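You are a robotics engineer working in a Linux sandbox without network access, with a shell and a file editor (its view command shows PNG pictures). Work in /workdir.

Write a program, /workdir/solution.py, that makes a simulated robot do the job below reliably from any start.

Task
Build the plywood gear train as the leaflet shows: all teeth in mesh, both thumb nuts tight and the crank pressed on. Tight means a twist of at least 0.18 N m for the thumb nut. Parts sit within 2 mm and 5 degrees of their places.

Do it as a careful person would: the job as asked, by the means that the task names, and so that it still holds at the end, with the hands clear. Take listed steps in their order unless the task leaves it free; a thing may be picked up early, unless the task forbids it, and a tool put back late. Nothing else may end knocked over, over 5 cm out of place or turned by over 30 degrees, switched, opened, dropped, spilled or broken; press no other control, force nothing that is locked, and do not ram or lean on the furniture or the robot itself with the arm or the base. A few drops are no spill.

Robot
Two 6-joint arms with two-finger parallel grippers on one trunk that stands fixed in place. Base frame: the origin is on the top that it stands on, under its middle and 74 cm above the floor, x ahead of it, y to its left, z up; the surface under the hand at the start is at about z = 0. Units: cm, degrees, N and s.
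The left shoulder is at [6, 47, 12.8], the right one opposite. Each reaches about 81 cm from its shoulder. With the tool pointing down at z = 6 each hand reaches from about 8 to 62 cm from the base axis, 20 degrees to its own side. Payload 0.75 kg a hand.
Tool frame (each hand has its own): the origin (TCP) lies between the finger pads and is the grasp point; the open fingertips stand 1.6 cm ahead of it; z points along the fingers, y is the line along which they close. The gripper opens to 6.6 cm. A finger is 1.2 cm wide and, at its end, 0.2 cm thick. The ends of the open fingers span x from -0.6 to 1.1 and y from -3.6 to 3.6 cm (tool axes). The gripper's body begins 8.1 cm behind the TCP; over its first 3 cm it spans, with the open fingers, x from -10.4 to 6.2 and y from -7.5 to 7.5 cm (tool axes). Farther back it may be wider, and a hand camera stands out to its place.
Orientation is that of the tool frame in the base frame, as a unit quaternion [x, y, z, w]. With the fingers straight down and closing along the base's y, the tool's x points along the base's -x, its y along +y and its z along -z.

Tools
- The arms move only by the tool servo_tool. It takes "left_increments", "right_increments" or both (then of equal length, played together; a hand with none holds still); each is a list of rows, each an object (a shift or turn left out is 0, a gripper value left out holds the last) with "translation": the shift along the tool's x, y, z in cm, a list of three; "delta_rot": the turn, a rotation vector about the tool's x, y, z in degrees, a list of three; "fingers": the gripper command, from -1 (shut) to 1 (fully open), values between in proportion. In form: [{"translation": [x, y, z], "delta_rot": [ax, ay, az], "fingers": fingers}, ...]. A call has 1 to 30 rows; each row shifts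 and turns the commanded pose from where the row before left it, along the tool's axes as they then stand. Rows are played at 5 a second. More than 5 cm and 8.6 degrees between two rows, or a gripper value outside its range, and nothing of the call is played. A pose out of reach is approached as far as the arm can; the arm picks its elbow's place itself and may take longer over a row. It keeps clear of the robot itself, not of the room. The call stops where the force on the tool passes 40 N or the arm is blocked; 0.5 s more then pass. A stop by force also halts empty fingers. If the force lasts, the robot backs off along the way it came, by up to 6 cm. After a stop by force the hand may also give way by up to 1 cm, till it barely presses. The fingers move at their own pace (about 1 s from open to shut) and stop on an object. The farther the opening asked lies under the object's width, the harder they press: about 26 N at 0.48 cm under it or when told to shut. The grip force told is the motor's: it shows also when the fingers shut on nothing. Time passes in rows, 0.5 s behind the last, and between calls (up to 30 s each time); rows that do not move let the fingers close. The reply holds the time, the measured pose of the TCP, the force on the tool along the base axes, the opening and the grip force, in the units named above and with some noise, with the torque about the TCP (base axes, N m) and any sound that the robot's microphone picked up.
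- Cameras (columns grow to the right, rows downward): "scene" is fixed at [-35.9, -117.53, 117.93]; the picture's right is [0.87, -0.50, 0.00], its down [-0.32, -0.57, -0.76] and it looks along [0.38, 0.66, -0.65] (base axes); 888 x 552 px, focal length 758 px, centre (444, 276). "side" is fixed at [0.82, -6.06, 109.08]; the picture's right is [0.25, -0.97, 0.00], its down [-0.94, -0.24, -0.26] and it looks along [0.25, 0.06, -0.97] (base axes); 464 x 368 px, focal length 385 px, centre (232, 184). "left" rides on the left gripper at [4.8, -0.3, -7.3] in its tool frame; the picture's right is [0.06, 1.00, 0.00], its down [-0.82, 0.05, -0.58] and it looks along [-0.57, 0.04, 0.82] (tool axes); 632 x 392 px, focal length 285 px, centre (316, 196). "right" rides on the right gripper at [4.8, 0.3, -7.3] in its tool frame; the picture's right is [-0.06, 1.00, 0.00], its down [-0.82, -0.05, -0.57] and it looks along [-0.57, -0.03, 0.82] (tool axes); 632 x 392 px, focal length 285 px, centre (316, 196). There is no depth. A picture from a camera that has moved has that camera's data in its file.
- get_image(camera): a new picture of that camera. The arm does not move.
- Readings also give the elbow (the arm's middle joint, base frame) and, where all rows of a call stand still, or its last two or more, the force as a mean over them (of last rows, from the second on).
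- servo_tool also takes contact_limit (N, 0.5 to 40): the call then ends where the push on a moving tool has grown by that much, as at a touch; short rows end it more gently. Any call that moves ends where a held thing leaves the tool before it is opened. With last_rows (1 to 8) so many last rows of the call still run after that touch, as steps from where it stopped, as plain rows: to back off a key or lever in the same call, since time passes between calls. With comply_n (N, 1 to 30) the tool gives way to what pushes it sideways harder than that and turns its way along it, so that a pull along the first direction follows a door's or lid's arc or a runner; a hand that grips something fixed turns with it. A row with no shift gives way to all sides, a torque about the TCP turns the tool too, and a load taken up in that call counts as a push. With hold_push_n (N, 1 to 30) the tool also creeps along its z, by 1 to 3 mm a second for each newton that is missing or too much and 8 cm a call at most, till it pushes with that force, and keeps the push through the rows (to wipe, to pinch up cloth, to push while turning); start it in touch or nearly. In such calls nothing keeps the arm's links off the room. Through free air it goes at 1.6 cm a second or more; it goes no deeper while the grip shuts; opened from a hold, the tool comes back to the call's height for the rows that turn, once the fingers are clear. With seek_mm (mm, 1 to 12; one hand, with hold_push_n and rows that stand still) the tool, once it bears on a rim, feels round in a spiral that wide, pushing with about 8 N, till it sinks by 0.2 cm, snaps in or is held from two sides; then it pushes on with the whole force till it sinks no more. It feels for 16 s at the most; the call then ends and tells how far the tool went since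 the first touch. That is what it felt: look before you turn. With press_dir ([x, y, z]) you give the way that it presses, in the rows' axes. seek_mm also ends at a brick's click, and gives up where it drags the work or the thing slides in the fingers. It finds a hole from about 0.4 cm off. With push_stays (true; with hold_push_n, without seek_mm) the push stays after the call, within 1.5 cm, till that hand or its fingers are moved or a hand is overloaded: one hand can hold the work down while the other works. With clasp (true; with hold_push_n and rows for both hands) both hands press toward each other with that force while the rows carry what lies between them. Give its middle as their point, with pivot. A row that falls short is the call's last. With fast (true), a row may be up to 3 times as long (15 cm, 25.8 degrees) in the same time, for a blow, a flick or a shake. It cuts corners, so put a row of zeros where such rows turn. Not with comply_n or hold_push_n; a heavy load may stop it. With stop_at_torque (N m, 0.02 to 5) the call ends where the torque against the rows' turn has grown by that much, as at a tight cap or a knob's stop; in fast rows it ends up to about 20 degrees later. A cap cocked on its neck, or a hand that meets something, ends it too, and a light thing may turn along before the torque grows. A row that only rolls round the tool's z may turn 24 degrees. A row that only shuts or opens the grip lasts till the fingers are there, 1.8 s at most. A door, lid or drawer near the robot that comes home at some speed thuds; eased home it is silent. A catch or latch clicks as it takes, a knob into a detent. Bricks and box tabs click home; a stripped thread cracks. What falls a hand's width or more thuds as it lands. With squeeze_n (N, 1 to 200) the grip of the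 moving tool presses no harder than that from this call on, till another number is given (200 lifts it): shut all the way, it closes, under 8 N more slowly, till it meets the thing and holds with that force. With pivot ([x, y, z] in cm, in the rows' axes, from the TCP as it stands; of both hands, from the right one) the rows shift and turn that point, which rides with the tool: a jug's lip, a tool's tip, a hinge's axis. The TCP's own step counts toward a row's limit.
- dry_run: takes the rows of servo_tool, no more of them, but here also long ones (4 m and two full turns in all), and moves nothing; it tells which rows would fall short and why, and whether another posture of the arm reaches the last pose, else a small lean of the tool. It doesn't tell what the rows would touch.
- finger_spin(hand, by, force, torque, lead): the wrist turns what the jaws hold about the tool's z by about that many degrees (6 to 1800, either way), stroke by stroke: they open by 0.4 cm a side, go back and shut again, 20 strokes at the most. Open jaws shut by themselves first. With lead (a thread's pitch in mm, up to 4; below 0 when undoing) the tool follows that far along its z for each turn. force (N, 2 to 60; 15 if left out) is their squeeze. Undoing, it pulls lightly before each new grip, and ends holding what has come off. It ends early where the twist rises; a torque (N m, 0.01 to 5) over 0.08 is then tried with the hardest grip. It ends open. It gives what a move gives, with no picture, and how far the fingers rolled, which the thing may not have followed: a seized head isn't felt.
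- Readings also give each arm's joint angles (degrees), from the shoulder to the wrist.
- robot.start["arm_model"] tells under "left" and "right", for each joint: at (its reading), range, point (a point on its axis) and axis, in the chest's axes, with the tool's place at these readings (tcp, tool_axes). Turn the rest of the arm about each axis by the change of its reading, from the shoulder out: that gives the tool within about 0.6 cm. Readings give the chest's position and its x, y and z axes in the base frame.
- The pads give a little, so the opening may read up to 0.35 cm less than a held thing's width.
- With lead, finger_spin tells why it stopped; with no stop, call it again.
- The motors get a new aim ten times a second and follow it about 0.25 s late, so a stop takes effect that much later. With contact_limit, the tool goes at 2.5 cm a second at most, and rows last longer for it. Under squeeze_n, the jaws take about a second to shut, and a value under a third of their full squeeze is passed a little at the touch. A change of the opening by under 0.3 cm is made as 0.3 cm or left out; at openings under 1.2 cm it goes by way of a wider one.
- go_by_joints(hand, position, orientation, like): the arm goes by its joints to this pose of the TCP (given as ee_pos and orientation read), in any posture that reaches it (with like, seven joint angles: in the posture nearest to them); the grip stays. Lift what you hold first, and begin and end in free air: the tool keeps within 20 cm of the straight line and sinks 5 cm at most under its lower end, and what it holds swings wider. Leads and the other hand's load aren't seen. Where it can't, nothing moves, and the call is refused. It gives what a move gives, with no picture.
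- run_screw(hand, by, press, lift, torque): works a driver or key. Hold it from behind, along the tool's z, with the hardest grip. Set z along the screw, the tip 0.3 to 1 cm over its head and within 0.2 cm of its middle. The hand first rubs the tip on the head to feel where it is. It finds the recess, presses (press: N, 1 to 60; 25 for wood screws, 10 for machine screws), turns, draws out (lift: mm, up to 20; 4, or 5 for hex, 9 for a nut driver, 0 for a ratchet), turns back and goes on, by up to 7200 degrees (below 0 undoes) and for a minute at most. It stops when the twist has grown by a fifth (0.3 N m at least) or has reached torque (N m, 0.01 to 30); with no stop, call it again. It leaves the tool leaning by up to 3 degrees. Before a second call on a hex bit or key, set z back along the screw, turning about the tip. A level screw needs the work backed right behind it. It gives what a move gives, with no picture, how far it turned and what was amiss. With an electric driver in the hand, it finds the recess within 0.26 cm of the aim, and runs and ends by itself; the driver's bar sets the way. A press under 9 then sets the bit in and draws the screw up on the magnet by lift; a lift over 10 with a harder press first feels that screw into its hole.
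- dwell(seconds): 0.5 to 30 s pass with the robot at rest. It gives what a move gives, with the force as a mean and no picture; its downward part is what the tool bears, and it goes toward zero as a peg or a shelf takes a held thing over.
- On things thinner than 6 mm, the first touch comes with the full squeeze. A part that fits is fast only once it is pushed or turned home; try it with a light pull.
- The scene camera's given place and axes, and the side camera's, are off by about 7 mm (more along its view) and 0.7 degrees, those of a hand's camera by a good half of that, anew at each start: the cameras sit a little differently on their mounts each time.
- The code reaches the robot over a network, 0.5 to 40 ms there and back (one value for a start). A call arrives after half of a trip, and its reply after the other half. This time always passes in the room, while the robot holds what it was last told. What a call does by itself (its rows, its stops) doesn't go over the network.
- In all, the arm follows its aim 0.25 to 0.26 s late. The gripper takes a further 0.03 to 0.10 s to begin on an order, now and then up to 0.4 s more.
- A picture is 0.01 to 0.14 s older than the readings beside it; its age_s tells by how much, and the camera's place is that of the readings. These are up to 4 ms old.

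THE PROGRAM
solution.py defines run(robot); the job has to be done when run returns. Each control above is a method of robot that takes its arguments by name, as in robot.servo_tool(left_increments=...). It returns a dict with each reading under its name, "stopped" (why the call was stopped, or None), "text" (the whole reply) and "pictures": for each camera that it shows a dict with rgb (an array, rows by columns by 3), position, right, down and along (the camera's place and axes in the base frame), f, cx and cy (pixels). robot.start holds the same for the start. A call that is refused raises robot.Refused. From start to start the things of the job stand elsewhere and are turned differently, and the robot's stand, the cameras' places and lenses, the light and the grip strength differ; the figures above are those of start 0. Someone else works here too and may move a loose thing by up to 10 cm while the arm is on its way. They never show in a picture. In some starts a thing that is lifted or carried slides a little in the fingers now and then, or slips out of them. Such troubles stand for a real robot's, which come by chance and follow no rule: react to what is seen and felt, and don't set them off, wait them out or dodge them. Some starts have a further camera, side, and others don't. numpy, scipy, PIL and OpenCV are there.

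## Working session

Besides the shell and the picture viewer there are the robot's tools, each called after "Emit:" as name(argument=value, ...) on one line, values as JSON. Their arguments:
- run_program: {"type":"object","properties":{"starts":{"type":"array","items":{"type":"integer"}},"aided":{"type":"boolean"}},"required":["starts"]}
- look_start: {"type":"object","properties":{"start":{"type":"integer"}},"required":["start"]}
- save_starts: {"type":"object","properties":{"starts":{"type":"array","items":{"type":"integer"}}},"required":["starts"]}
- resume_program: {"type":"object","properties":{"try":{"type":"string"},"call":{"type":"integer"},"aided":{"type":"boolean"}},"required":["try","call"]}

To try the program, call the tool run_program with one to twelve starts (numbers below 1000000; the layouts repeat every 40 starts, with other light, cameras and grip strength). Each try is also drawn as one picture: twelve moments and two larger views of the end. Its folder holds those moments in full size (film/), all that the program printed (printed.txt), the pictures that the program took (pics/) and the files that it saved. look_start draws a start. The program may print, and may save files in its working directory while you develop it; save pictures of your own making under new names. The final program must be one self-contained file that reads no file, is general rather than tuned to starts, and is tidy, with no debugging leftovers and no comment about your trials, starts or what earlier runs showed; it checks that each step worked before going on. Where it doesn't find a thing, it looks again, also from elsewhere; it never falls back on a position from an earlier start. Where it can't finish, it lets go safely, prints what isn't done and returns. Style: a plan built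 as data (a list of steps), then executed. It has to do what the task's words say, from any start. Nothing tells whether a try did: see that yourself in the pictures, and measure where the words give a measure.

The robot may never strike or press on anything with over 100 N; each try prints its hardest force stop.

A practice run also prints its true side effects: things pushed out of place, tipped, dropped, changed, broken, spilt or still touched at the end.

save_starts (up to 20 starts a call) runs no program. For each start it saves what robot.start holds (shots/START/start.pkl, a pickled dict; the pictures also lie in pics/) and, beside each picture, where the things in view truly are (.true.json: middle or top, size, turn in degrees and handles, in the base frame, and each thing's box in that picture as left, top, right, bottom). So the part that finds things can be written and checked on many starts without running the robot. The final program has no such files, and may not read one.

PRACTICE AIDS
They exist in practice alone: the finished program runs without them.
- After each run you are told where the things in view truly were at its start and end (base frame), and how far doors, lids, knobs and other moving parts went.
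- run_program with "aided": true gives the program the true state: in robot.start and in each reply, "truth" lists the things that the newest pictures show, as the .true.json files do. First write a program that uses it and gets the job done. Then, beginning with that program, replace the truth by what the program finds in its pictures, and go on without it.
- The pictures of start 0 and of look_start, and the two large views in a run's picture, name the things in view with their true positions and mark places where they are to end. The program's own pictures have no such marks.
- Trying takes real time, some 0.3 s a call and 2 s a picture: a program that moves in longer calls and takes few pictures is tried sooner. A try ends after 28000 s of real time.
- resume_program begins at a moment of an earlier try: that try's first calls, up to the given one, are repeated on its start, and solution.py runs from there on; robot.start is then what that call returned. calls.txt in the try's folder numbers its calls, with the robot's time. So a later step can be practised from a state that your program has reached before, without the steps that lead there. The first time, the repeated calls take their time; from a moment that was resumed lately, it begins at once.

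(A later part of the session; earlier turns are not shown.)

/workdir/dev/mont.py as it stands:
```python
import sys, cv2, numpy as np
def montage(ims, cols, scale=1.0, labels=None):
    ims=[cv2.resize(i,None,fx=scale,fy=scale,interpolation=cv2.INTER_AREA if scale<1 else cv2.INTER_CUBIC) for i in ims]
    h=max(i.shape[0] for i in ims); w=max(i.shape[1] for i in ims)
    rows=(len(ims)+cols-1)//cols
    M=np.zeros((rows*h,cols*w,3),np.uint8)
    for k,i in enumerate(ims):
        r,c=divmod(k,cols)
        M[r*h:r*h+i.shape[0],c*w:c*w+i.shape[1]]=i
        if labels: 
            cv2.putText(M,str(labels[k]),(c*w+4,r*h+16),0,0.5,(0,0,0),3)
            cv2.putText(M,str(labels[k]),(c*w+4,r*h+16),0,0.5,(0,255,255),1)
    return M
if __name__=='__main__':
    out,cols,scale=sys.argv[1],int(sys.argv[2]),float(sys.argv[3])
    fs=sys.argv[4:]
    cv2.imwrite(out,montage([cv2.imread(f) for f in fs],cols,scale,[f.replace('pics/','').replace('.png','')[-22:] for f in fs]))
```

View /workdir/tmp/m.png

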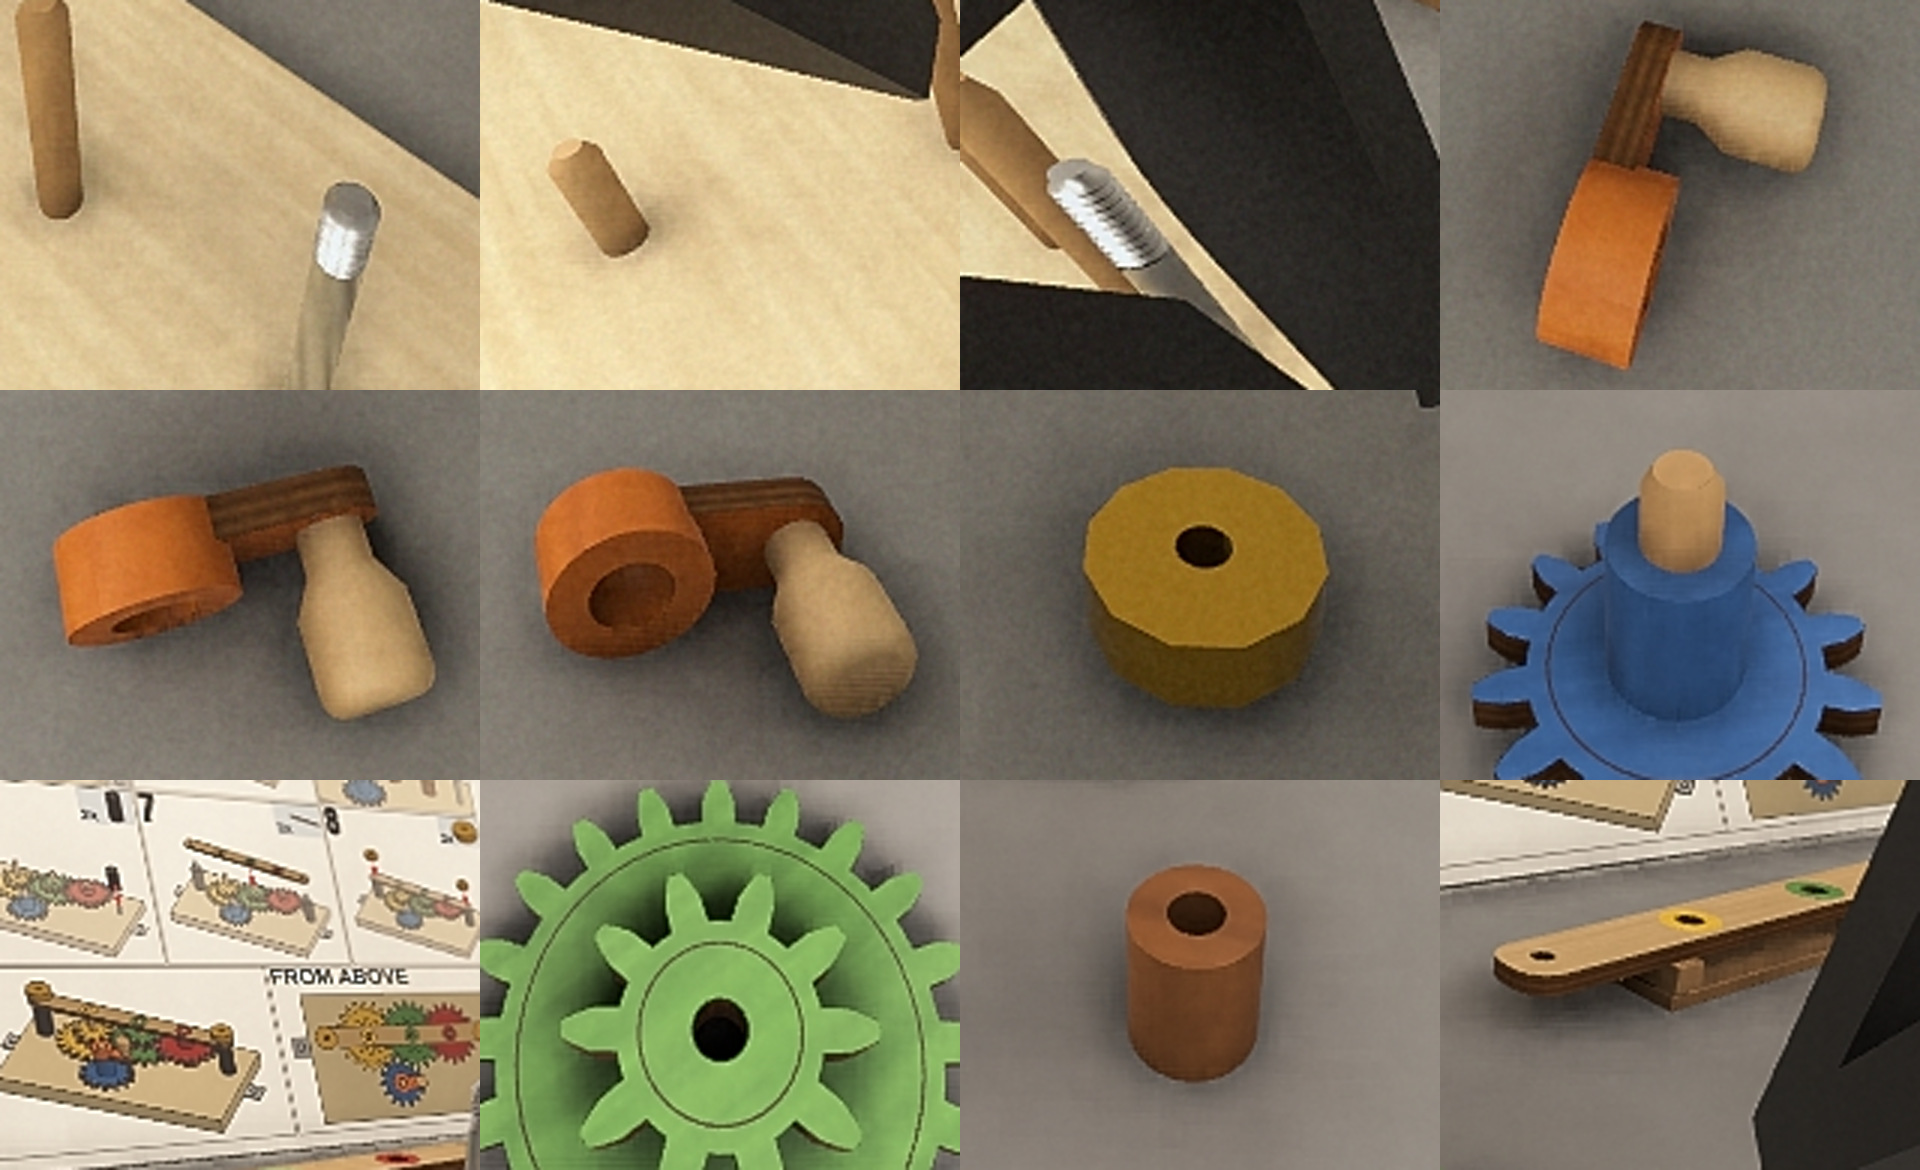

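```bash
cd /workdir; cat > dev/kin.py <<'E'
import numpy as np
from scipy.spatial.transform import Rotation as Rot
DOWN=np.diag([-1.,1,-1])
def rot(v): return Rot.from_rotvec(v).as_matrix()
def rotvec(R): return Rot.from_matrix(R).as_rotvec()
def Ry(a): return rot([0,np.radians(a),0])
def Rz(a): return rot([0,0,np.radians(a)])
def ori(yaw,tilt=0): return Rz(yaw)@Ry(-tilt)@DOWN
def pose(r,h): return np.array(r[h+'_ee_pos']),Rot.from_quat(r[h+'_orientation']).as_matrix()
J6=[0,1,3,4,5,6]
class Kin:
    def __init__(s,start,h):
        m=start['arm_model'][h]; c=np.array(start['chest position'])
        s.q0=np.array(m['at'])[J6]; s.pt=np.array(m['point'])[J6]+c
        s.ax=np.array(m['axis'])[J6]; s.ax/=np.linalg.norm(s.ax,axis=1)[:,None]
        s.p0=np.array(m['tcp'])+c; s.R0=Rot.from_matrix(np.array(m['tool_axes']).T).as_matrix()
        s.lim=np.array(m['range'])[J6]
    def fk(s,q,jac=False):
        R=np.eye(3);t=np.zeros(3);A=[];P=[]
        for j in range(6):
            A.append(R@s.ax[j]);P.append(R@s.pt[j]+t)
            Q=rot(s.ax[j]*np.radians(q[j]-s.q0[j]))
            t=t+R@(s.pt[j]-Q@s.pt[j]);R=R@Q
        p=R@s.p0+t;R=R@s.R0
        if not jac: return p,R
        A=np.array(A);return p,R,np.vstack([np.cross(A,p-np.array(P)).T,A.T])
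    def ik(s,p,R,q):
        q=np.array(q,float)
        for i in range(40):
            p1,R1,J=s.fk(q,True); e=np.r_[p-p1,rotvec(R@R1.T)]
            if np.abs(e).max()<1e-6: break
            d=np.degrees(np.linalg.solve(J,e)); q+=d/max(1,np.abs(d).max()/20)
        return q
E
cat dev/kin.py > solution.py; cat >> solution.py <<'E'
import pickle
SH={'left':np.array([6,47,12.8]),'right':np.array([6,-47,12.8])}
def run(robot):
    log=[]
    try: main(robot,log)
    finally: pickle.dump(dict(start={k:v for k,v in robot.start.items() if k!='pictures'},log=log),open('log.pkl','wb'))
def main(robot,log):
    cmd={h:pose(robot.start,h) for h in('left','right')}
    K={h:Kin(robot.start,h) for h in cmd}
    def move(h,p,R,fingers=None,tag='',**kw):
        p0,R0=cmd[h]; p=np.array(p,float)
        d=np.linalg.norm(p-20*R[:,2]-SH[h])
        if d>59: return None
        rv=rotvec(R0.T@R)
        n=int(max(1,np.ceil(np.linalg.norm(p-p0)/4.5),np.ceil(np.degrees(np.linalg.norm(rv))/8.4)))
        rows=[];Rc=R0
        for i in range(n):
            rows.append(dict(translation=list(Rc.T@(p-p0)/n),delta_rot=list(np.degrees(rv)/n)))
            if fingers is not None: rows[-1]['fingers']=fingers
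            Rc=Rc@rot(rv/n)
        r=robot.servo_tool(**{h+'_increments':rows},**kw)
        cmd[h]=(p,R)
        log.append(dict(tag=tag,hand=h,cmd=(p,R),reading={k:v for k,v in r.items() if k!='pictures'}))
        return r
    def shot(h):
        log[-1]['pic']=robot.get_image(camera=h)['pictures'][h]
    def view(h,target,yaw,tilt,dist,below=22):
        R=ori(yaw,tilt)
        a=np.radians(35-below)
        ray=R@np.array([-np.sin(a),0,np.cos(a)])
        p=np.array(target)-ray*dist-R@np.array([4.8,0,-7.3])
        if move(h,p,R,tag='base'): shot(h)
    move('left',[25,32,22],ori(-30))
    for h,sg in (('right',1),('left',-1)):
        move(h,[28,-sg*15,20],ori(sg*30))
        for tx,ty,yaw,tilt,dist in ((28,-3,0,0,26),(28,-3,30,0,24),(28,-3,60,0,24),(28,-3,90,0,24),(28,-6,120,0,24),(28,0,90,20,24),(28,0,55,20,24),(28,3,55,35,26),(28,0,20,25,24),(28,0,-15,15,24),(28,-6,-30,0,22),(28,-6,30,-15,24),(28,0,55,10,30),(28,0,55,10,21)):
            view(h,[tx,sg*ty,1.5],sg*yaw,tilt,dist)
        move(h,[29,-sg*3,13],ori(sg*45,10))
        q=K[h].ik(*cmd[h],np.array(log[-1]['reading'][h+'_joint angles'])[J6])
        for k,s in enumerate([1]*5+[-1]*10+[1]*8):
            q=q+s*np.array([.2,.25,-.3,.4,.4,.4]); move(h,*K[h].fk(q),tag='step')
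            if k%2==0: shot(h)
        robot.dwell(seconds=2); move(h,*cmd[h],tag='step')
        move(h,[29,-sg*5,16],ori(sg*45,0))
        for f in (0.4,-0.15,-0.4,-1,1):
            move(h,*cmd[h],fingers=f,tag='fingers'); shot(h)
        move(h,[25,-sg*32,22],ori(sg*30))
E
```

```text
(no output)
```

Emit:
run_program(starts=[0,2,8], aided=true)

```text
start 0: the program ran to its end; ended at 102 s after 155 calls; force stops 0; side effects: none; picture: runs/006_start0/film.png
truly, at the start (base frame, cm): short spacer middle [28.4, 14.0, 0.6], turned 21.0 degrees; tall spacer middle [28.4, 27.4, 1.1], turned -133.0 degrees; black pillar middle [21.4, -11.8, 2.1], turned -52.0 degrees; black pillar middle [16.8, -8.5, 2.1], turned -48.0 degrees; blue gear middle [23.8, 39.9, 2.2], turned 75.0 degrees; yellow gear middle [16.9, 4.9, 0.9], turned 123.0 degrees; green gear middle [38.7, 23.9, 0.9], turned 99.0 degrees; red gear middle [5.0, -28.8, 0.9], turned 130.0 degrees; gear bridge middle [48.7, 4.6, 1.7], turned -86.0 degrees; thumb nut middle [54.5, -24.2, 0.7], turned 37.0 degrees; thumb nut middle [35.1, -27.7, 0.7], turned -39.0 degrees; orange crank middle [47.6, -31.4, 1.0], turned -18.0 degrees; bridge rest middle [48.7, 4.6, 0.7], turned -86.0 degrees; leaflet middle [67.6, 3.1, 13.3], turned -92.0 degrees
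truly, at the end (base frame, cm): short spacer middle [28.4, 14.0, 0.6], turned 21.0 degrees; tall spacer middle [28.4, 27.4, 1.1], turned -133.0 degrees; black pillar middle [21.4, -11.8, 2.1], turned -52.0 degrees; black pillar middle [16.8, -8.5, 2.1], turned -48.0 degrees; blue gear middle [23.8, 39.9, 2.2], turned 75.0 degrees; yellow gear middle [16.9, 4.9, 0.9], turned 123.0 degrees; green gear middle [38.7, 23.9, 0.9], turned 99.0 degrees; red gear middle [5.0, -28.8, 0.9], turned 130.0 degrees; gear bridge middle [48.7, 4.6, 1.7], turned -86.0 degrees; thumb nut middle [54.5, -24.2, 0.7], turned 37.0 degrees; thumb nut middle [35.1, -27.7, 0.7], turned -39.0 degrees; orange crank middle [47.6, -31.4, 1.0], turned -18.0 degrees; bridge rest middle [48.7, 4.6, 0.7], turned -86.0 degrees

start 2: the program ran to its end; ended at 106 s after 155 calls; force stops 0; side effects: none; picture: runs/006_start2/film.png
truly, at the start (base frame, cm): short spacer middle [15.0, 23.2, 0.6], turned 61.0 degrees; tall spacer middle [43.5, 34.7, 1.1], turned -82.0 degrees; black pillar middle [24.1, -22.5, 2.1], turned -50.0 degrees; black pillar middle [15.8, -11.5, 2.1], turned -135.0 degrees; blue gear middle [15.1, 11.9, 2.2], turned -146.0 degrees; yellow gear middle [59.9, 20.7, 0.9], turned -77.0 degrees; green gear middle [28.4, 41.7, 0.9], turned 93.0 degrees; red gear middle [28.1, -44.8, 0.9], turned -82.0 degrees; gear bridge middle [46.1, 8.4, 1.7], turned -81.0 degrees; thumb nut middle [24.9, -17.9, 0.7], turned 101.0 degrees; thumb nut middle [32.8, -26.4, 0.7], turned -147.0 degrees; orange crank middle [50.6, -19.9, 1.0], turned -9.0 degrees; bridge rest middle [46.1, 8.4, 0.7], turned -81.0 degrees; leaflet middle [66.8, -8.4, 13.3], turned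 -89.0 degrees
truly, at the end (base frame, cm): short spacer middle [15.0, 23.2, 0.6], turned 61.0 degrees; tall spacer middle [43.5, 34.7, 1.1], turned -82.0 degrees; black pillar middle [24.1, -22.5, 2.1], turned -50.0 degrees; black pillar middle [15.8, -11.5, 2.1], turned -135.0 degrees; blue gear middle [15.1, 11.9, 2.2], turned -146.0 degrees; yellow gear middle [59.9, 20.7, 0.9], turned -77.0 degrees; green gear middle [28.4, 41.7, 0.9], turned 93.0 degrees; red gear middle [28.1, -44.8, 0.9], turned -82.0 degrees; gear bridge middle [46.1, 8.4, 1.7], turned -81.0 degrees; thumb nut middle [24.9, -17.9, 0.7], turned 101.0 degrees; thumb nut middle [32.8, -26.4, 0.7], turned -147.0 degrees; orange crank middle [50.6, -19.9, 1.0], turned -9.0 degrees; bridge rest middle [46.1, 8.4, 0.7], turned -81.0 degrees

start 8: the program ran to its end; ended at 102 s after 155 calls; force stops 0; side effects: none; picture: runs/006_start8/film.png
truly, at the start (base frame, cm): short spacer middle [13.0, 0.6, 0.6], turned 52.0 degrees; tall spacer middle [39.4, 19.8, 1.1], turned -117.0 degrees; black pillar middle [18.9, -32.0, 2.1], turned -133.0 degrees; black pillar middle [16.4, 5.6, 2.1], turned 81.0 degrees; blue gear middle [28.7, 29.6, 2.2], turned 33.0 degrees; yellow gear middle [9.5, 16.5, 0.9], turned 44.0 degrees; green gear middle [27.5, 43.8, 0.9], turned -134.0 degrees; red gear middle [34.9, -20.3, 0.9], turned -108.0 degrees; gear bridge middle [41.0, -0.8, 1.7], turned -95.0 degrees; thumb nut middle [22.4, -12.2, 0.7], turned 128.0 degrees; thumb nut middle [4.0, -31.6, 0.7], turned 52.0 degrees; orange crank middle [33.2, -10.6, 1.0], turned -70.0 degrees; bridge rest middle [41.0, -0.8, 0.7], turned -95.0 degrees; leaflet middle [62.6,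 21.8, 13.3], turned -101.0 degrees
truly, at the end (base frame, cm): short spacer middle [13.0, 0.6, 0.6], turned 52.0 degrees; tall spacer middle [39.4, 19.8, 1.1], turned -117.0 degrees; black pillar middle [18.9, -32.0, 2.1], turned -133.0 degrees; black pillar middle [16.4, 5.6, 2.1], turned 81.0 degrees; blue gear middle [28.7, 29.6, 2.2], turned 33.0 degrees; yellow gear middle [9.5, 16.5, 0.9], turned 44.0 degrees; green gear middle [27.5, 43.8, 0.9], turned -134.0 degrees; red gear middle [34.9, -20.3, 0.9], turned -108.0 degrees; gear bridge middle [41.0, -0.8, 1.7], turned -95.0 degrees; thumb nut middle [22.4, -12.2, 0.7], turned 128.0 degrees; thumb nut middle [4.0, -31.6, 0.7], turned 52.0 degrees; orange crank middle [33.2, -10.6, 1.0], turned -70.0 degrees; leaflet middle [62.6, 21.8, 13.3], turned -101.0 degrees; bridge rest middle [41.0, -0.8, 0.7], turned -95.0 degrees
```

```bash
cd /workdir; ls -la --time-style=full-iso runs/*/log.pkl runs/*/solution.py
```

```text
-rw-r--r-- 1 agent agent     1387 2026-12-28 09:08:31.400993747 +0000 runs/004_start0/solution.py
-rw-r--r-- 1 agent agent     3630 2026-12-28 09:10:53.487560197 +0000 runs/005_start0/solution.py
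-rw-r--r-- 1 agent agent 44993971 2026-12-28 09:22:44.820175904 +0000 runs/006_start0/log.pkl
-rw-r--r-- 1 agent agent     3906 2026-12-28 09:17:53.347793603 +0000 runs/006_start0/solution.py
-rw-r--r-- 1 agent agent 44993472 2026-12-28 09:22:33.088175500 +0000 runs/006_start2/log.pkl
-rw-r--r-- 1 agent agent     3906 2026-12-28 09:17:52.362903635 +0000 runs/006_start2/solution.py
-rw-r--r-- 1 agent agent 44994460 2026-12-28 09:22:46.316175956 +0000 runs/006_start8/log.pkl
-rw-r--r-- 1 agent agent     3906 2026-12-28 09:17:53.772409492 +0000 runs/006_start8/solution.py
```

```bash
cd /workdir; df -h /workdir /tmp | cat; cat > dev/a1.py <<'E'
import pickle,sys,numpy as np
from kin import *
np.set_printoptions(precision=2,suppress=True,linewidth=200)
for s in (0,2,8):
    D=pickle.load(open(f'/workdir/runs/006_start{s}/log.pkl','rb'))
    for h in ('right','left'):
        K=Kin(D['start'],h); E=[];T=[];fe=[]
        for e in D['log']:
            if e['hand']!=h: continue
            r=e['reading']; q=np.array(r[h+'_joint angles'])[J6]
            p,R,J=K.fk(q,True); pm,Rm=pose(r,h)
            qm=K.ik(pm,Rm,q)
            qc=K.ik(*e['cmd'],q)
            tau=J.T@np.r_[np.array(r[h+'_contact_force'])/100,r[h+'_moment']]
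            E.append(qc-qm);T.append(tau);fe.append(np.r_[pm-p,np.degrees(rotvec(Rm@R.T))])
            if s==0 and h=='right' and e['tag'] in('step','base'): print(e['tag'],qm,qc-qm,tau)
        E=np.array(E);T=np.array(T)
        print(s,h,'fk err',np.abs(fe).max(0),'lag range',np.percentile(E,5,axis=0),np.percentile(E,95,axis=0))
        F=[np.polyfit(E[:,j],T[:,j],1) for j in range(6)]
        print('   kp',np.array(F)[:,0],'off',np.array(F)[:,1],'res',np.array([np.std(T[:,j]-np.polyval(F[j],E[:,j])) for j in range(6)]))
E
cd dev; python3 a1.py
```

```text
Filesystem      Size  Used Avail Use% Mounted on
/dev/vda        252G  1.8G   80G   3% /
/dev/vda        252G  1.8G   80G   3% /
base [64.62 26.36 58.96 -0.31 94.91 64.2 ] [-0.08  0.46 -0.79  0.36  0.12  0.29] [ 0.16  1.36  3.72  0.09  2.62 -0.15]
base [64.29 26.55 62.3  -0.31 91.05 34.23] [-0.47 -0.08  0.16  0.34  0.06 -0.45] [ 0.02 -0.89 -2.03  0.04 -1.27  0.07]
base [63.84 26.5  62.42 -0.25 91.16  4.2 ] [-0.36 -0.27  0.43  0.25 -0.19 -0.77] [ 0.37  0.01 -0.16  0.17 -0.19  0.11]
base [ 63.52  26.49  62.49  -0.31  90.91 -26.36] [-0.4  -0.12  0.13  0.29  0.14 -0.56] [ 0.44 -1.02 -2.21  0.18 -1.31  0.09]
base [ 61.49  21.88  70.8   -0.25  88.04 -58.39] [-0.34 -1.05  0.58  0.21 -0.23 -0.5 ] [ 0.82 -0.75 -3.7   0.44 -2.6   0.11]
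base [ 57.57  11.05  91.09  11.61  61.96 -37.34] [-0.39 -0.78  0.33  0.5  -0.07  0.29] [-0.1  -0.22 -3.16  0.06 -2.06 -0.14]
base [67.78  8.63 94.7  -5.38 57.76 14.85] [ 0.37 -0.83  0.06  0.13  0.3   0.28] [-0.29 -0.08 -3.17 -0.28 -2.14 -0.09]
base [ 73.91  -1.11 113.09 -18.73  36.87  31.11] [ 0.1  -1.12  0.59  0.44 -0.37 -0.49] [-0.02  0.14 -2.85 -0.31 -1.6  -0.07]
base [ 80.12  13.67  89.78 -24.57  65.88  67.94] [ 0.09  0.15 -0.94  0.98  0.34 -0.26] [-0.84  0.25  2.56 -0.01  1.73 -0.17]
base [ 76.32  32.05  55.93 -15.4   92.39  90.06] [-0.41  0.41 -0.8   0.44  0.18  0.16] [-0.45  1.18  3.65  0.12  2.81 -0.14]
base [62.38 22.12 74.09 -0.64 84.22 92.06] [-0.42 -0.32 -0.47  0.69  0.36 -0.15] [ 0.26 -0.13 -3.36  0.05 -2.6   0.03]
base [66.9  14.44 73.32 -2.7  83.64 12.64] [ 0.13 -0.67 -0.75  0.63  0.28 -0.61] [-0.06  0.18 -1.52  0.   -1.26  0.13]
base [66.76 21.27 76.1  -2.4  72.42 12.21] [-0.64  0.43  0.49  0.39 -0.47 -0.66] [-0.08 -1.53 -1.29 -0.   -0.26  0.11]
step [64.24 22.26 77.93 -3.41 70.33 19.72] [-0.35  0.27  0.3   0.43 -0.15  0.23] [-0.4  -0.05  1.23 -0.26  0.93 -0.12]
step [64.24 22.62 77.84 -3.19 70.91 20.58] [-0.16  0.16  0.09  0.61 -0.33 -0.23] [ 0.06  0.8   2.98 -0.06  1.91 -0.15]
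step [64.24 22.77 77.83 -2.89 71.11 20.86] [ 0.05  0.26 -0.2   0.71 -0.13 -0.11] [-0.31  0.15  2.03 -0.19  1.44 -0.13]
step [64.26 22.87 77.77 -2.15 71.35 20.95] [ 0.22  0.41 -0.44  0.37  0.03  0.2 ] [-0.45  0.8   2.77 -0.19  1.78 -0.01]
step [64.43 23.12 77.8  -1.89 71.42 21.57] [ 0.25  0.41 -0.77  0.51  0.36 -0.02] [-0.64  0.84  3.46 -0.39  2.27 -0.16]
step [64.49 23.12 77.61 -1.97 71.7  21.53] [-0.    0.16 -0.28  0.19 -0.32 -0.38] [-0.17  1.16  3.64  0.07  2.26  0.11]
step [64.49 23.23 77.42 -2.45 71.44 21.4 ] [-0.2  -0.2   0.21  0.27 -0.46 -0.65] [-0.2  -0.49  0.11  0.09  0.38  0.1 ]
step [64.49 23.11 77.7  -2.93 70.76 21.14] [-0.41 -0.33  0.23  0.34 -0.18 -0.79] [ 0.47 -0.81 -2.59  0.27 -1.56  0.15]
step [64.38 23.2  77.73 -3.21 70.44 20.6 ] [-0.5  -0.67  0.5   0.23 -0.27 -0.65] [ 0.2  -0.3  -2.19  0.17 -1.49  0.15]
step [64.08 23.11 78.17 -3.45 69.89 19.77] [-0.4  -0.83  0.36  0.07 -0.11 -0.22] [ 0.13 -0.52 -3.09  0.1  -2.09  0.11]
step [63.82 23.07 78.37 -3.93 69.68 19.66] [-0.34 -1.04  0.46  0.15 -0.3  -0.51] [ 0.72  0.2  -2.25  0.37 -1.77  0.17]
step [63.51 22.96 78.66 -4.26 69.2  18.94] [-0.22 -1.18  0.47  0.08 -0.23 -0.19] [ 0.42 -0.12 -3.74  0.22 -2.78  0.16]
step [63.41 22.8  78.82 -4.66 68.92 18.93] [-0.33 -1.27  0.61  0.08 -0.34 -0.58] [ 0.14 -0.21 -3.43  0.05 -2.49  0.09]
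step [63.2  22.57 79.1  -4.99 68.56 18.21] [-0.32 -1.29  0.63  0.01 -0.39 -0.26] [-0.13 -0.18 -3.51 -0.   -2.54  0.15]
step [63.17 22.25 79.56 -5.43 67.88 17.82] [-0.48 -1.22  0.47  0.05 -0.11 -0.27] [ 0.38  0.06 -3.21  0.16 -2.43  0.12]
step [63.06 22.16 79.69 -5.42 67.84 17.82] [-0.18 -0.88  0.04  0.44  0.34  0.13] [-0.03 -0.02 -2.98 -0.09 -2.18 -0.08]
step [63.11 22.14 79.65 -5.16 68.58 18.16] [-0.02 -0.61 -0.22  0.58 -0.01  0.18] [-0.58  0.87  0.11 -0.32 -0.34 -0.08]
step [63.1  22.07 79.8  -4.7  68.57 18.65] [ 0.18 -0.29 -0.67  0.51  0.41  0.1 ] [-0.16  0.76  1.18 -0.17  0.51 -0.13]
step [63.11 22.15 79.17 -4.3  69.56 18.79] [ 0.37 -0.12 -0.34  0.51 -0.18  0.36] [-1.18  1.79  3.26 -0.43  1.67 -0.07]
step [63.47 22.06 79.11 -3.95 69.69 19.4 ] [ 0.22  0.22 -0.58  0.57  0.09  0.15] [-0.07  1.36  3.08 -0.1   1.72 -0.14]
step [63.64 22.03 79.13 -3.48 69.74 19.7 ] [ 0.24  0.5  -0.9   0.5   0.43  0.25] [-0.47  0.92  2.07 -0.32  1.21 -0.18]
step [63.93 22.47 78.45 -3.07 70.53 20.36] [ 0.16  0.31 -0.52  0.49  0.05 -0.01] [-0.57  0.96  3.6  -0.29  2.31 -0.15]
step [64.2  22.73 78.22 -2.72 70.94 20.79] [ 0.08  0.3  -0.59  0.54  0.04 -0.04] [-0.58  0.9   3.51 -0.31  2.27 -0.12]
step [64.27 22.83 77.95 -2.73 71.1  20.85] [ 0.02  0.2  -0.32  0.55 -0.12 -0.1 ] [-0.31  1.02  2.99 -0.18  1.82 -0.11]
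0 right fk err [0.05 0.06 0.07 0.15 0.13 0.16] lag range [-0.57 -1.21 -0.8   0.05 -0.45 -0.74] [0.25 0.43 0.6  0.67 0.37 0.29]
   kp [-0.75  0.47 -4.03 -0.46  0.89 -0.24] off [-0.18  0.33 -0.06  0.16  0.04 -0.06] res [0.33 0.73 1.9  0.18 1.8  0.08]
0 left fk err [0.07 0.07 0.07 0.14 0.15 0.14] lag range [-0.58 -0.87 -0.84 -0.07 -0.39 -0.85] [0.26 0.48 0.53 0.68 0.45 0.21]
   kp [-0.68  0.53 -4.28 -0.17  1.25 -0.2 ] off [-0.14  0.37 -0.76  0.07 -0.   -0.07] res [0.33 0.91 1.89 0.18 1.86 0.07]
2 right fk err [0.07 0.06 0.08 0.13 0.17 0.14] lag range [-0.33 -0.89 -1.22 -0.21 -0.44 -0.68] [0.26 0.74 0.57 0.52 0.3  0.5 ]
   kp [-0.58  0.33 -4.07 -0.35  3.4  -0.21] off [-0.04  0.28 -0.47  0.09  0.29 -0.01] res [0.35 0.9  1.56 0.15 1.58 0.08]
2 left fk err [0.04 0.06 0.1  0.19 0.19 0.12] lag range [-0.5  -1.46 -0.75  0.06 -0.71 -0.73] [0.29 0.21 0.99 0.84 0.19 0.32]
   kp [-0.9   0.49 -4.09 -0.36  1.14 -0.21] off [-0.15  0.52  0.96  0.16  0.45 -0.04] res [0.37 0.88 1.73 0.18 1.87 0.07]
8 right fk err [0.07 0.05 0.08 0.17 0.15 0.12] lag range [-0.42 -0.69 -1.31 -0.4  -0.29 -0.51] [0.37 1.   0.16 0.43 0.5  0.64]
   kp [-0.72  0.42 -4.54 -0.41  2.81 -0.25] off [-0.01  0.23 -1.84  0.03 -0.19  0.02] res [0.39 0.74 1.25 0.17 1.55 0.09]
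8 left fk err [0.07 0.06 0.07 0.14 0.11 0.14] lag range [-0.5  -1.47 -0.94  0.46 -0.67 -0.71] [0.31 0.14 0.65 1.21 0.25 0.28]
   kp [-0.79  0.38 -4.56 -0.26  1.54 -0.27] off [-0.11  0.5   0.    0.2   0.6  -0.05] res [0.29 0.93 1.55 0.18 1.83 0.07]
```

```bash
cd /workdir/dev; cat > a2.py <<'E'
import pickle,sys,numpy as np,cv2
from mont import montage
D=pickle.load(open(f'/workdir/runs/006_start0/log.pkl','rb'))
ims=[];lb=[]
for e in D['log']:
    if e['tag']=='fingers' and e['hand']=='right':
        im=e['pic']['rgb'][:,:,::-1]; im=(255*(im/255.)**0.55).astype(np.uint8)
        ims.append(im); lb.append(e['reading']['right_width'])
cv2.imwrite('../tmp/m.png',montage([ims[i] for i in(4,0,2,3)],2,1.5,[lb[i] for i in (4,0,2,3)]))
print(lb)
E
python3 a2.py
```

```text
[4.59, 2.81, 2.0, 0.0, 6.59]
```

View /workdir/tmp/m.png

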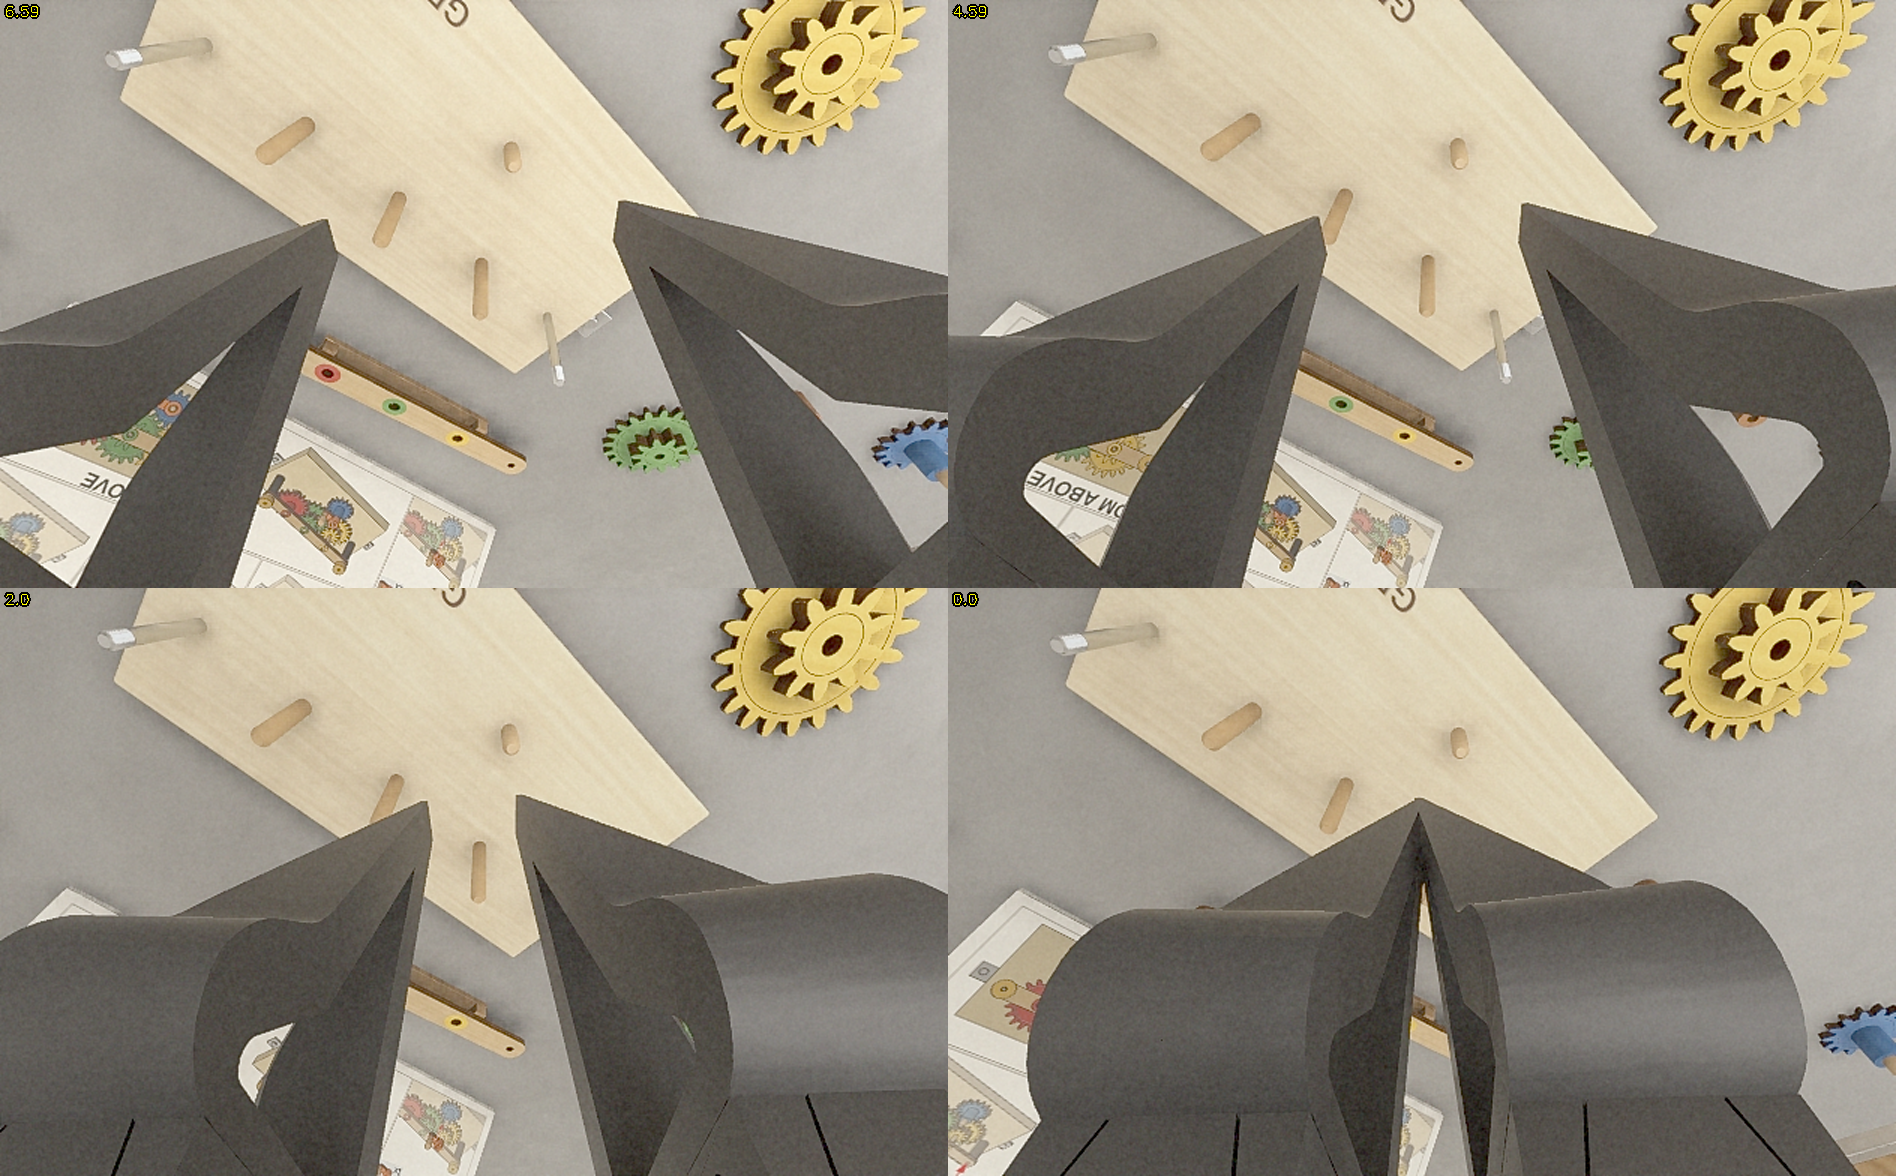

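```bash
cd /workdir/dev; cat > b1.py <<'E'
# hand-clicked bundle adjustment for a first plate geometry (pictures of run 005, clicked in the flipped view)
import numpy as np, json, cv2
from kin import *
from scipy.optimize import least_squares
np.set_printoptions(precision=2,suppress=True,linewidth=200)
obs={
32:dict(FL=(277,182),NL=(161,273),FR=(498,355),Yb=(294,254),Yt=(292,229),Gb=(342,295),Gt=(346,275),Rb=(393,339),Rt=(408,327),Bb=(275,325),Bt=(272,317),SLb=(256,221),SLt=(248,188)),
35:dict(FR=(1068-632,236),Yb=(883-632,291),Yt=(874-632,270),Gb=(948-632,289),Gt=(949-632,267),Rb=(1008-632,286),Rt=(1017-632,264),Bb=(919-632,362),Bt=(918-632,355),SLb=(822-632,294),SLt=(797-632,271),SRb=(1061-632,284),SRt=(1082-632,259)),
37:dict(FL=(1646-1264,193),NL=(1512-1264,200),Yb=(1612-1264,261),Yt=(1616-1264,238),Gb=(1620-1264,326),Gt=(1628-1264,312),Bb=(1552-1264,301),Bt=(1550-1264,292),SLb=(1605-1264,211),SLt=(1608-1264,183)),
39:dict(FL=(286,215),NL=(166,282),Yb=(301,267),Yt=(299,225),Gb=(349,301),Gt=(351,256),Rb=(407,343),Rt=(418,295),Bb=(277,327),Bt=(275,303),SLb=(265,241),SLt=(261,197),SRt=(505,338)),
42:dict(FR=(1076-632,249),Yb=(879-632,296),Yt=(871-632,248),Gb=(949-632,293),Gt=(949-632,244),Rb=(1016-632,290),Rt=(1020-632,242),Bb=(914-632,363),Bt=(912-632,336),SLb=(812-632,298),SRb=(1074-632,288),SRt=(1087-632,235)),
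44:dict(FL=(1648-1264,219),NL=(1525-1264,222),Yb=(1618-1264,267),Yt=(1621-1264,225),Gb=(1631-1264,321),Gt=(1635-1264,275),Bb=(1558-1264,297),Bt=(1557-1264,276),SLb=(1610-1264,231),SLt=(1612-1264,189),Rt=(1656-1264,350)),
46:dict(NL=(1,246),FR=(465,352),Gb=(289,328),Gt=(285,260),Bb=(116,305),Bt=(102,276),SRt=(387,329),Yb=(231,271)),
50:dict(FL=(923-632,52),FR=(1202-632,200),Yb=(946-632,108),Yt=(947-632,48),Gb=(1004-632,143),Gt=(1015-632,83),Bb=(924-632,168),Bt=(922-632,141),SLb=(900-632,80),SLt=(891-632,12),SRb=(1143-632,228)),
}
def pts(g):
    x1,x0,y1,y0,yy,yr,bx,by,sl,sr,ha,hb,hs=g
    return dict(FL=(x1,y1,0),NL=(x0,y1,0),FR=(x1,y0,0),Yb=(0,yy,0),Yt=(0,yy,ha),Gb=(0,0,0),Gt=(0,0,ha),Rb=(0,yr,0),Rt=(0,yr,ha),Bb=(bx,by,0),Bt=(bx,by,hb),SLb=(0,sl,0),SLt=(0,sl,hs),SRb=(0,sr,0),SRt=(0,sr,hs))
g0=[4,-11,13,-13,6,-5.6,-6,3,11.5,-11,5,2,6]
cams={n:json.load(open(f'/workdir/runs/005_start0/pics/{n:03d}_right.json')) for n in obs}
def res(x):
    g=x[:13];P=pts(g);b=x[13:17];out=[(g[4]-6)*100]
    for i,n in enumerate(obs):
        c=cams[n];R=np.array([c['right'],c['down'],c['along']]).T;d=x[17+6*i:23+6*i]
        R=rot(np.radians(d[3:]))@R;t=np.array(c['position'])+d[:3]
        for k,(u,v) in obs[n].items():
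            X=R.T@(Rz(b[3])@P[k]+b[:3]-t)
            out+=[316+c['f']*X[0]/X[2]-(632-u),196+c['f']*X[1]/X[2]-(392-v)]
        out+=list(d*0.3)
    return np.array(out)
s=least_squares(res,np.r_[g0,35,-4,1.8,0,np.zeros(6*len(obs))],loss='soft_l1')
print(s.x[:13],s.x[13:17],np.std(s.fun));print(s.x[17:].reshape(-1,6))
E
python3 b1.py
```

```text
[  5.05 -10.17  14.02 -12.66   6.    -5.52  -5.88   2.57  11.8  -10.48   5.03   2.6    5.53] [35.42 -5.41  2.23 -1.48] 7.051015033774814
[[  0.2   -0.27   0.25   0.34  -1.13  -0.73]
 [ -0.01  -0.15   0.15   0.61  -1.97  -0.22]
 [  0.8   -0.2    0.49   0.22   0.28  -1.28]
 [  0.63   0.34   0.31   0.21  -0.76   0.4 ]
 [  0.46   0.16   0.18   0.76  -1.83   0.59]
 [  0.24   0.18   0.17  -0.38  -0.58  -0.45]
 [ -4.52  -0.58  -2.12   6.33 -24.82   2.23]
 [  0.4    0.53   0.25  -0.42  -1.29  -0.23]]
```

```bash
cd /workdir/dev; sed -i '/^46:/d' b1.py; python3 b1.py
cat > a3.py <<'E'
# colour statistics of parts at the starts, from the hand cameras
import pickle,json,numpy as np,cv2
np.set_printoptions(precision=2,suppress=True,linewidth=200)
for s in range(0,40,2):
    st=pickle.load(open(f'/workdir/shots/{s}/start.pkl','rb'))
    out=[]
    for h in('left','right'):
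        im=st['pictures'][h]['rgb'].astype(np.float32)
        a=im[:130].reshape(-1,3)+1
        c=np.c_[np.log(a[:,0]/a[:,1]),np.log(a[:,2]/a[:,1])]
        k=(c[:,0]-c[:,1]<0.33)&(a[:,1]>50)
        m=np.median(a[k],axis=0)
        f=np.median(im[265:285,20:60].reshape(-1,3),axis=0)
        g=im[:130,:,1]-cv2.medianBlur(im[:130,:,1],5)
        out.append(f'{h} table {m} finger {f} grain {np.median(np.abs(g)):.1f}')
    print(s,' | '.join(out))
E
python3 a3.py; cd ..; python3 dev/mont.py tmp/m.png 4 0.75 shots/{1,3,4,5,7,8,9,10,12,13,14,15,17,22,25,31}/pics/000_left.png
```

```text
[  5.02 -10.17  13.99 -12.78   6.    -5.58  -5.88   2.56  11.8  -10.6    5.1    2.66   5.63] [35.   -5.46  1.77 -1.11] 0.6019003448022994
[[-0.18 -0.28 -0.04  0.08 -0.99 -0.49]
 [-0.38 -0.18 -0.1   0.41 -1.72  0.02]
 [ 0.44 -0.17  0.12 -0.05  0.36 -0.88]
 [ 0.15  0.21  0.09 -0.05 -0.7   0.62]
 [ 0.07  0.06 -0.    0.61 -1.37  0.78]
 [-0.13  0.06 -0.1  -0.57 -0.61 -0.1 ]
 [ 0.03  0.31  0.03 -0.47 -0.83  0.1 ]]
0 left table [155. 147. 138.] finger [136. 128. 119.] grain 1.0 | right table [126. 121. 111.] finger [40.  37.  32.5] grain 2.0
2 left table [121. 122. 115.] finger [35. 35. 32.] grain 1.0 | right table [134. 132. 123.] finger [48. 46. 42.] grain 1.0
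4 left table [139. 134. 122.] finger [40. 37. 33.] grain 1.0 | right table [123. 127. 117.] finger [35. 35. 31.] grain 1.0
6 left table [122. 120. 108.] finger [109. 108.  97.] grain 1.0 | right table [120. 113. 102.] finger [36. 32. 27.] grain 1.0
8 left table [140. 132. 117.] finger [219. 203. 175.] grain 1.0 | right table [134. 127. 117.] finger [43. 39. 34.] grain 1.0
10 left table [118. 116. 105.] finger [34. 32. 28.] grain 1.0 | right table [125. 120. 111.] finger [33. 31. 27.] grain 1.0
12 left table [136. 122. 106.] finger [134. 121. 104.] grain 1.0 | right table [131. 121. 106.] finger [42. 38. 32.] grain 1.0
14 left table [120. 115. 106.] finger [34. 31. 28.] grain 1.0 | right table [157. 153. 146.] finger [44. 42. 39.] grain 1.0
16 left table [112. 105.  99.] finger [89.5 85.5 82. ] grain 1.0 | right table [131. 123. 116.] finger [36. 33. 30.] grain 1.0
18 left table [146. 147. 141.] finger [43. 43. 40.] grain 1.0 | right table [120. 122. 120.] finger [40. 40. 38.] grain 1.0
20 left table [187. 182. 181.] finger [54. 52. 51.] grain 1.0 | right table [132. 131. 131.] finger [38. 36. 35.] grain 1.0
22 left table [148. 141. 133.] finger [43. 40. 37.] grain 1.0 | right table [141. 136. 131.] finger [42. 39. 36.] grain 2.0
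24 left table [151. 149. 137.] finger [47. 45. 40.] grain 1.0 | right table [136. 134. 123.] finger [47. 45. 41.] grain 1.0
26 left table [150. 157. 159.] finger [126. 131. 132.] grain 1.0 | right table [102. 103. 101.] finger [29. 29. 28.] grain 1.0
28 left table [187. 178. 163.] finger [52. 49. 43.] grain 1.0 | right table [156. 153. 144.] finger [46. 44. 40.] grain 1.0
30 left table [142. 137. 134.] finger [42. 40. 37.] grain 1.0 | right table [173. 174. 177.] finger [55. 54. 54.] grain 1.0
32 left table [141. 140. 135.] finger [40. 39. 37.] grain 1.0 | right table [150. 147. 144.] finger [50. 47. 46.] grain 1.0
34 left table [175. 167. 155.] finger [178.5 158.  117. ] grain 2.0 | right table [176. 166. 154.] finger [60. 55. 49.] grain 1.0
36 left table [107. 109. 103.] finger [89.5 73.  46. ] grain 1.0 | right table [124. 126. 122.] finger [120. 122. 117.] grain 1.0
38 left table [135. 131. 125.] finger [171. 152. 127.] grain 1.0 | right table [168. 172. 170.] finger [55. 55. 54.] grain 1.0
```

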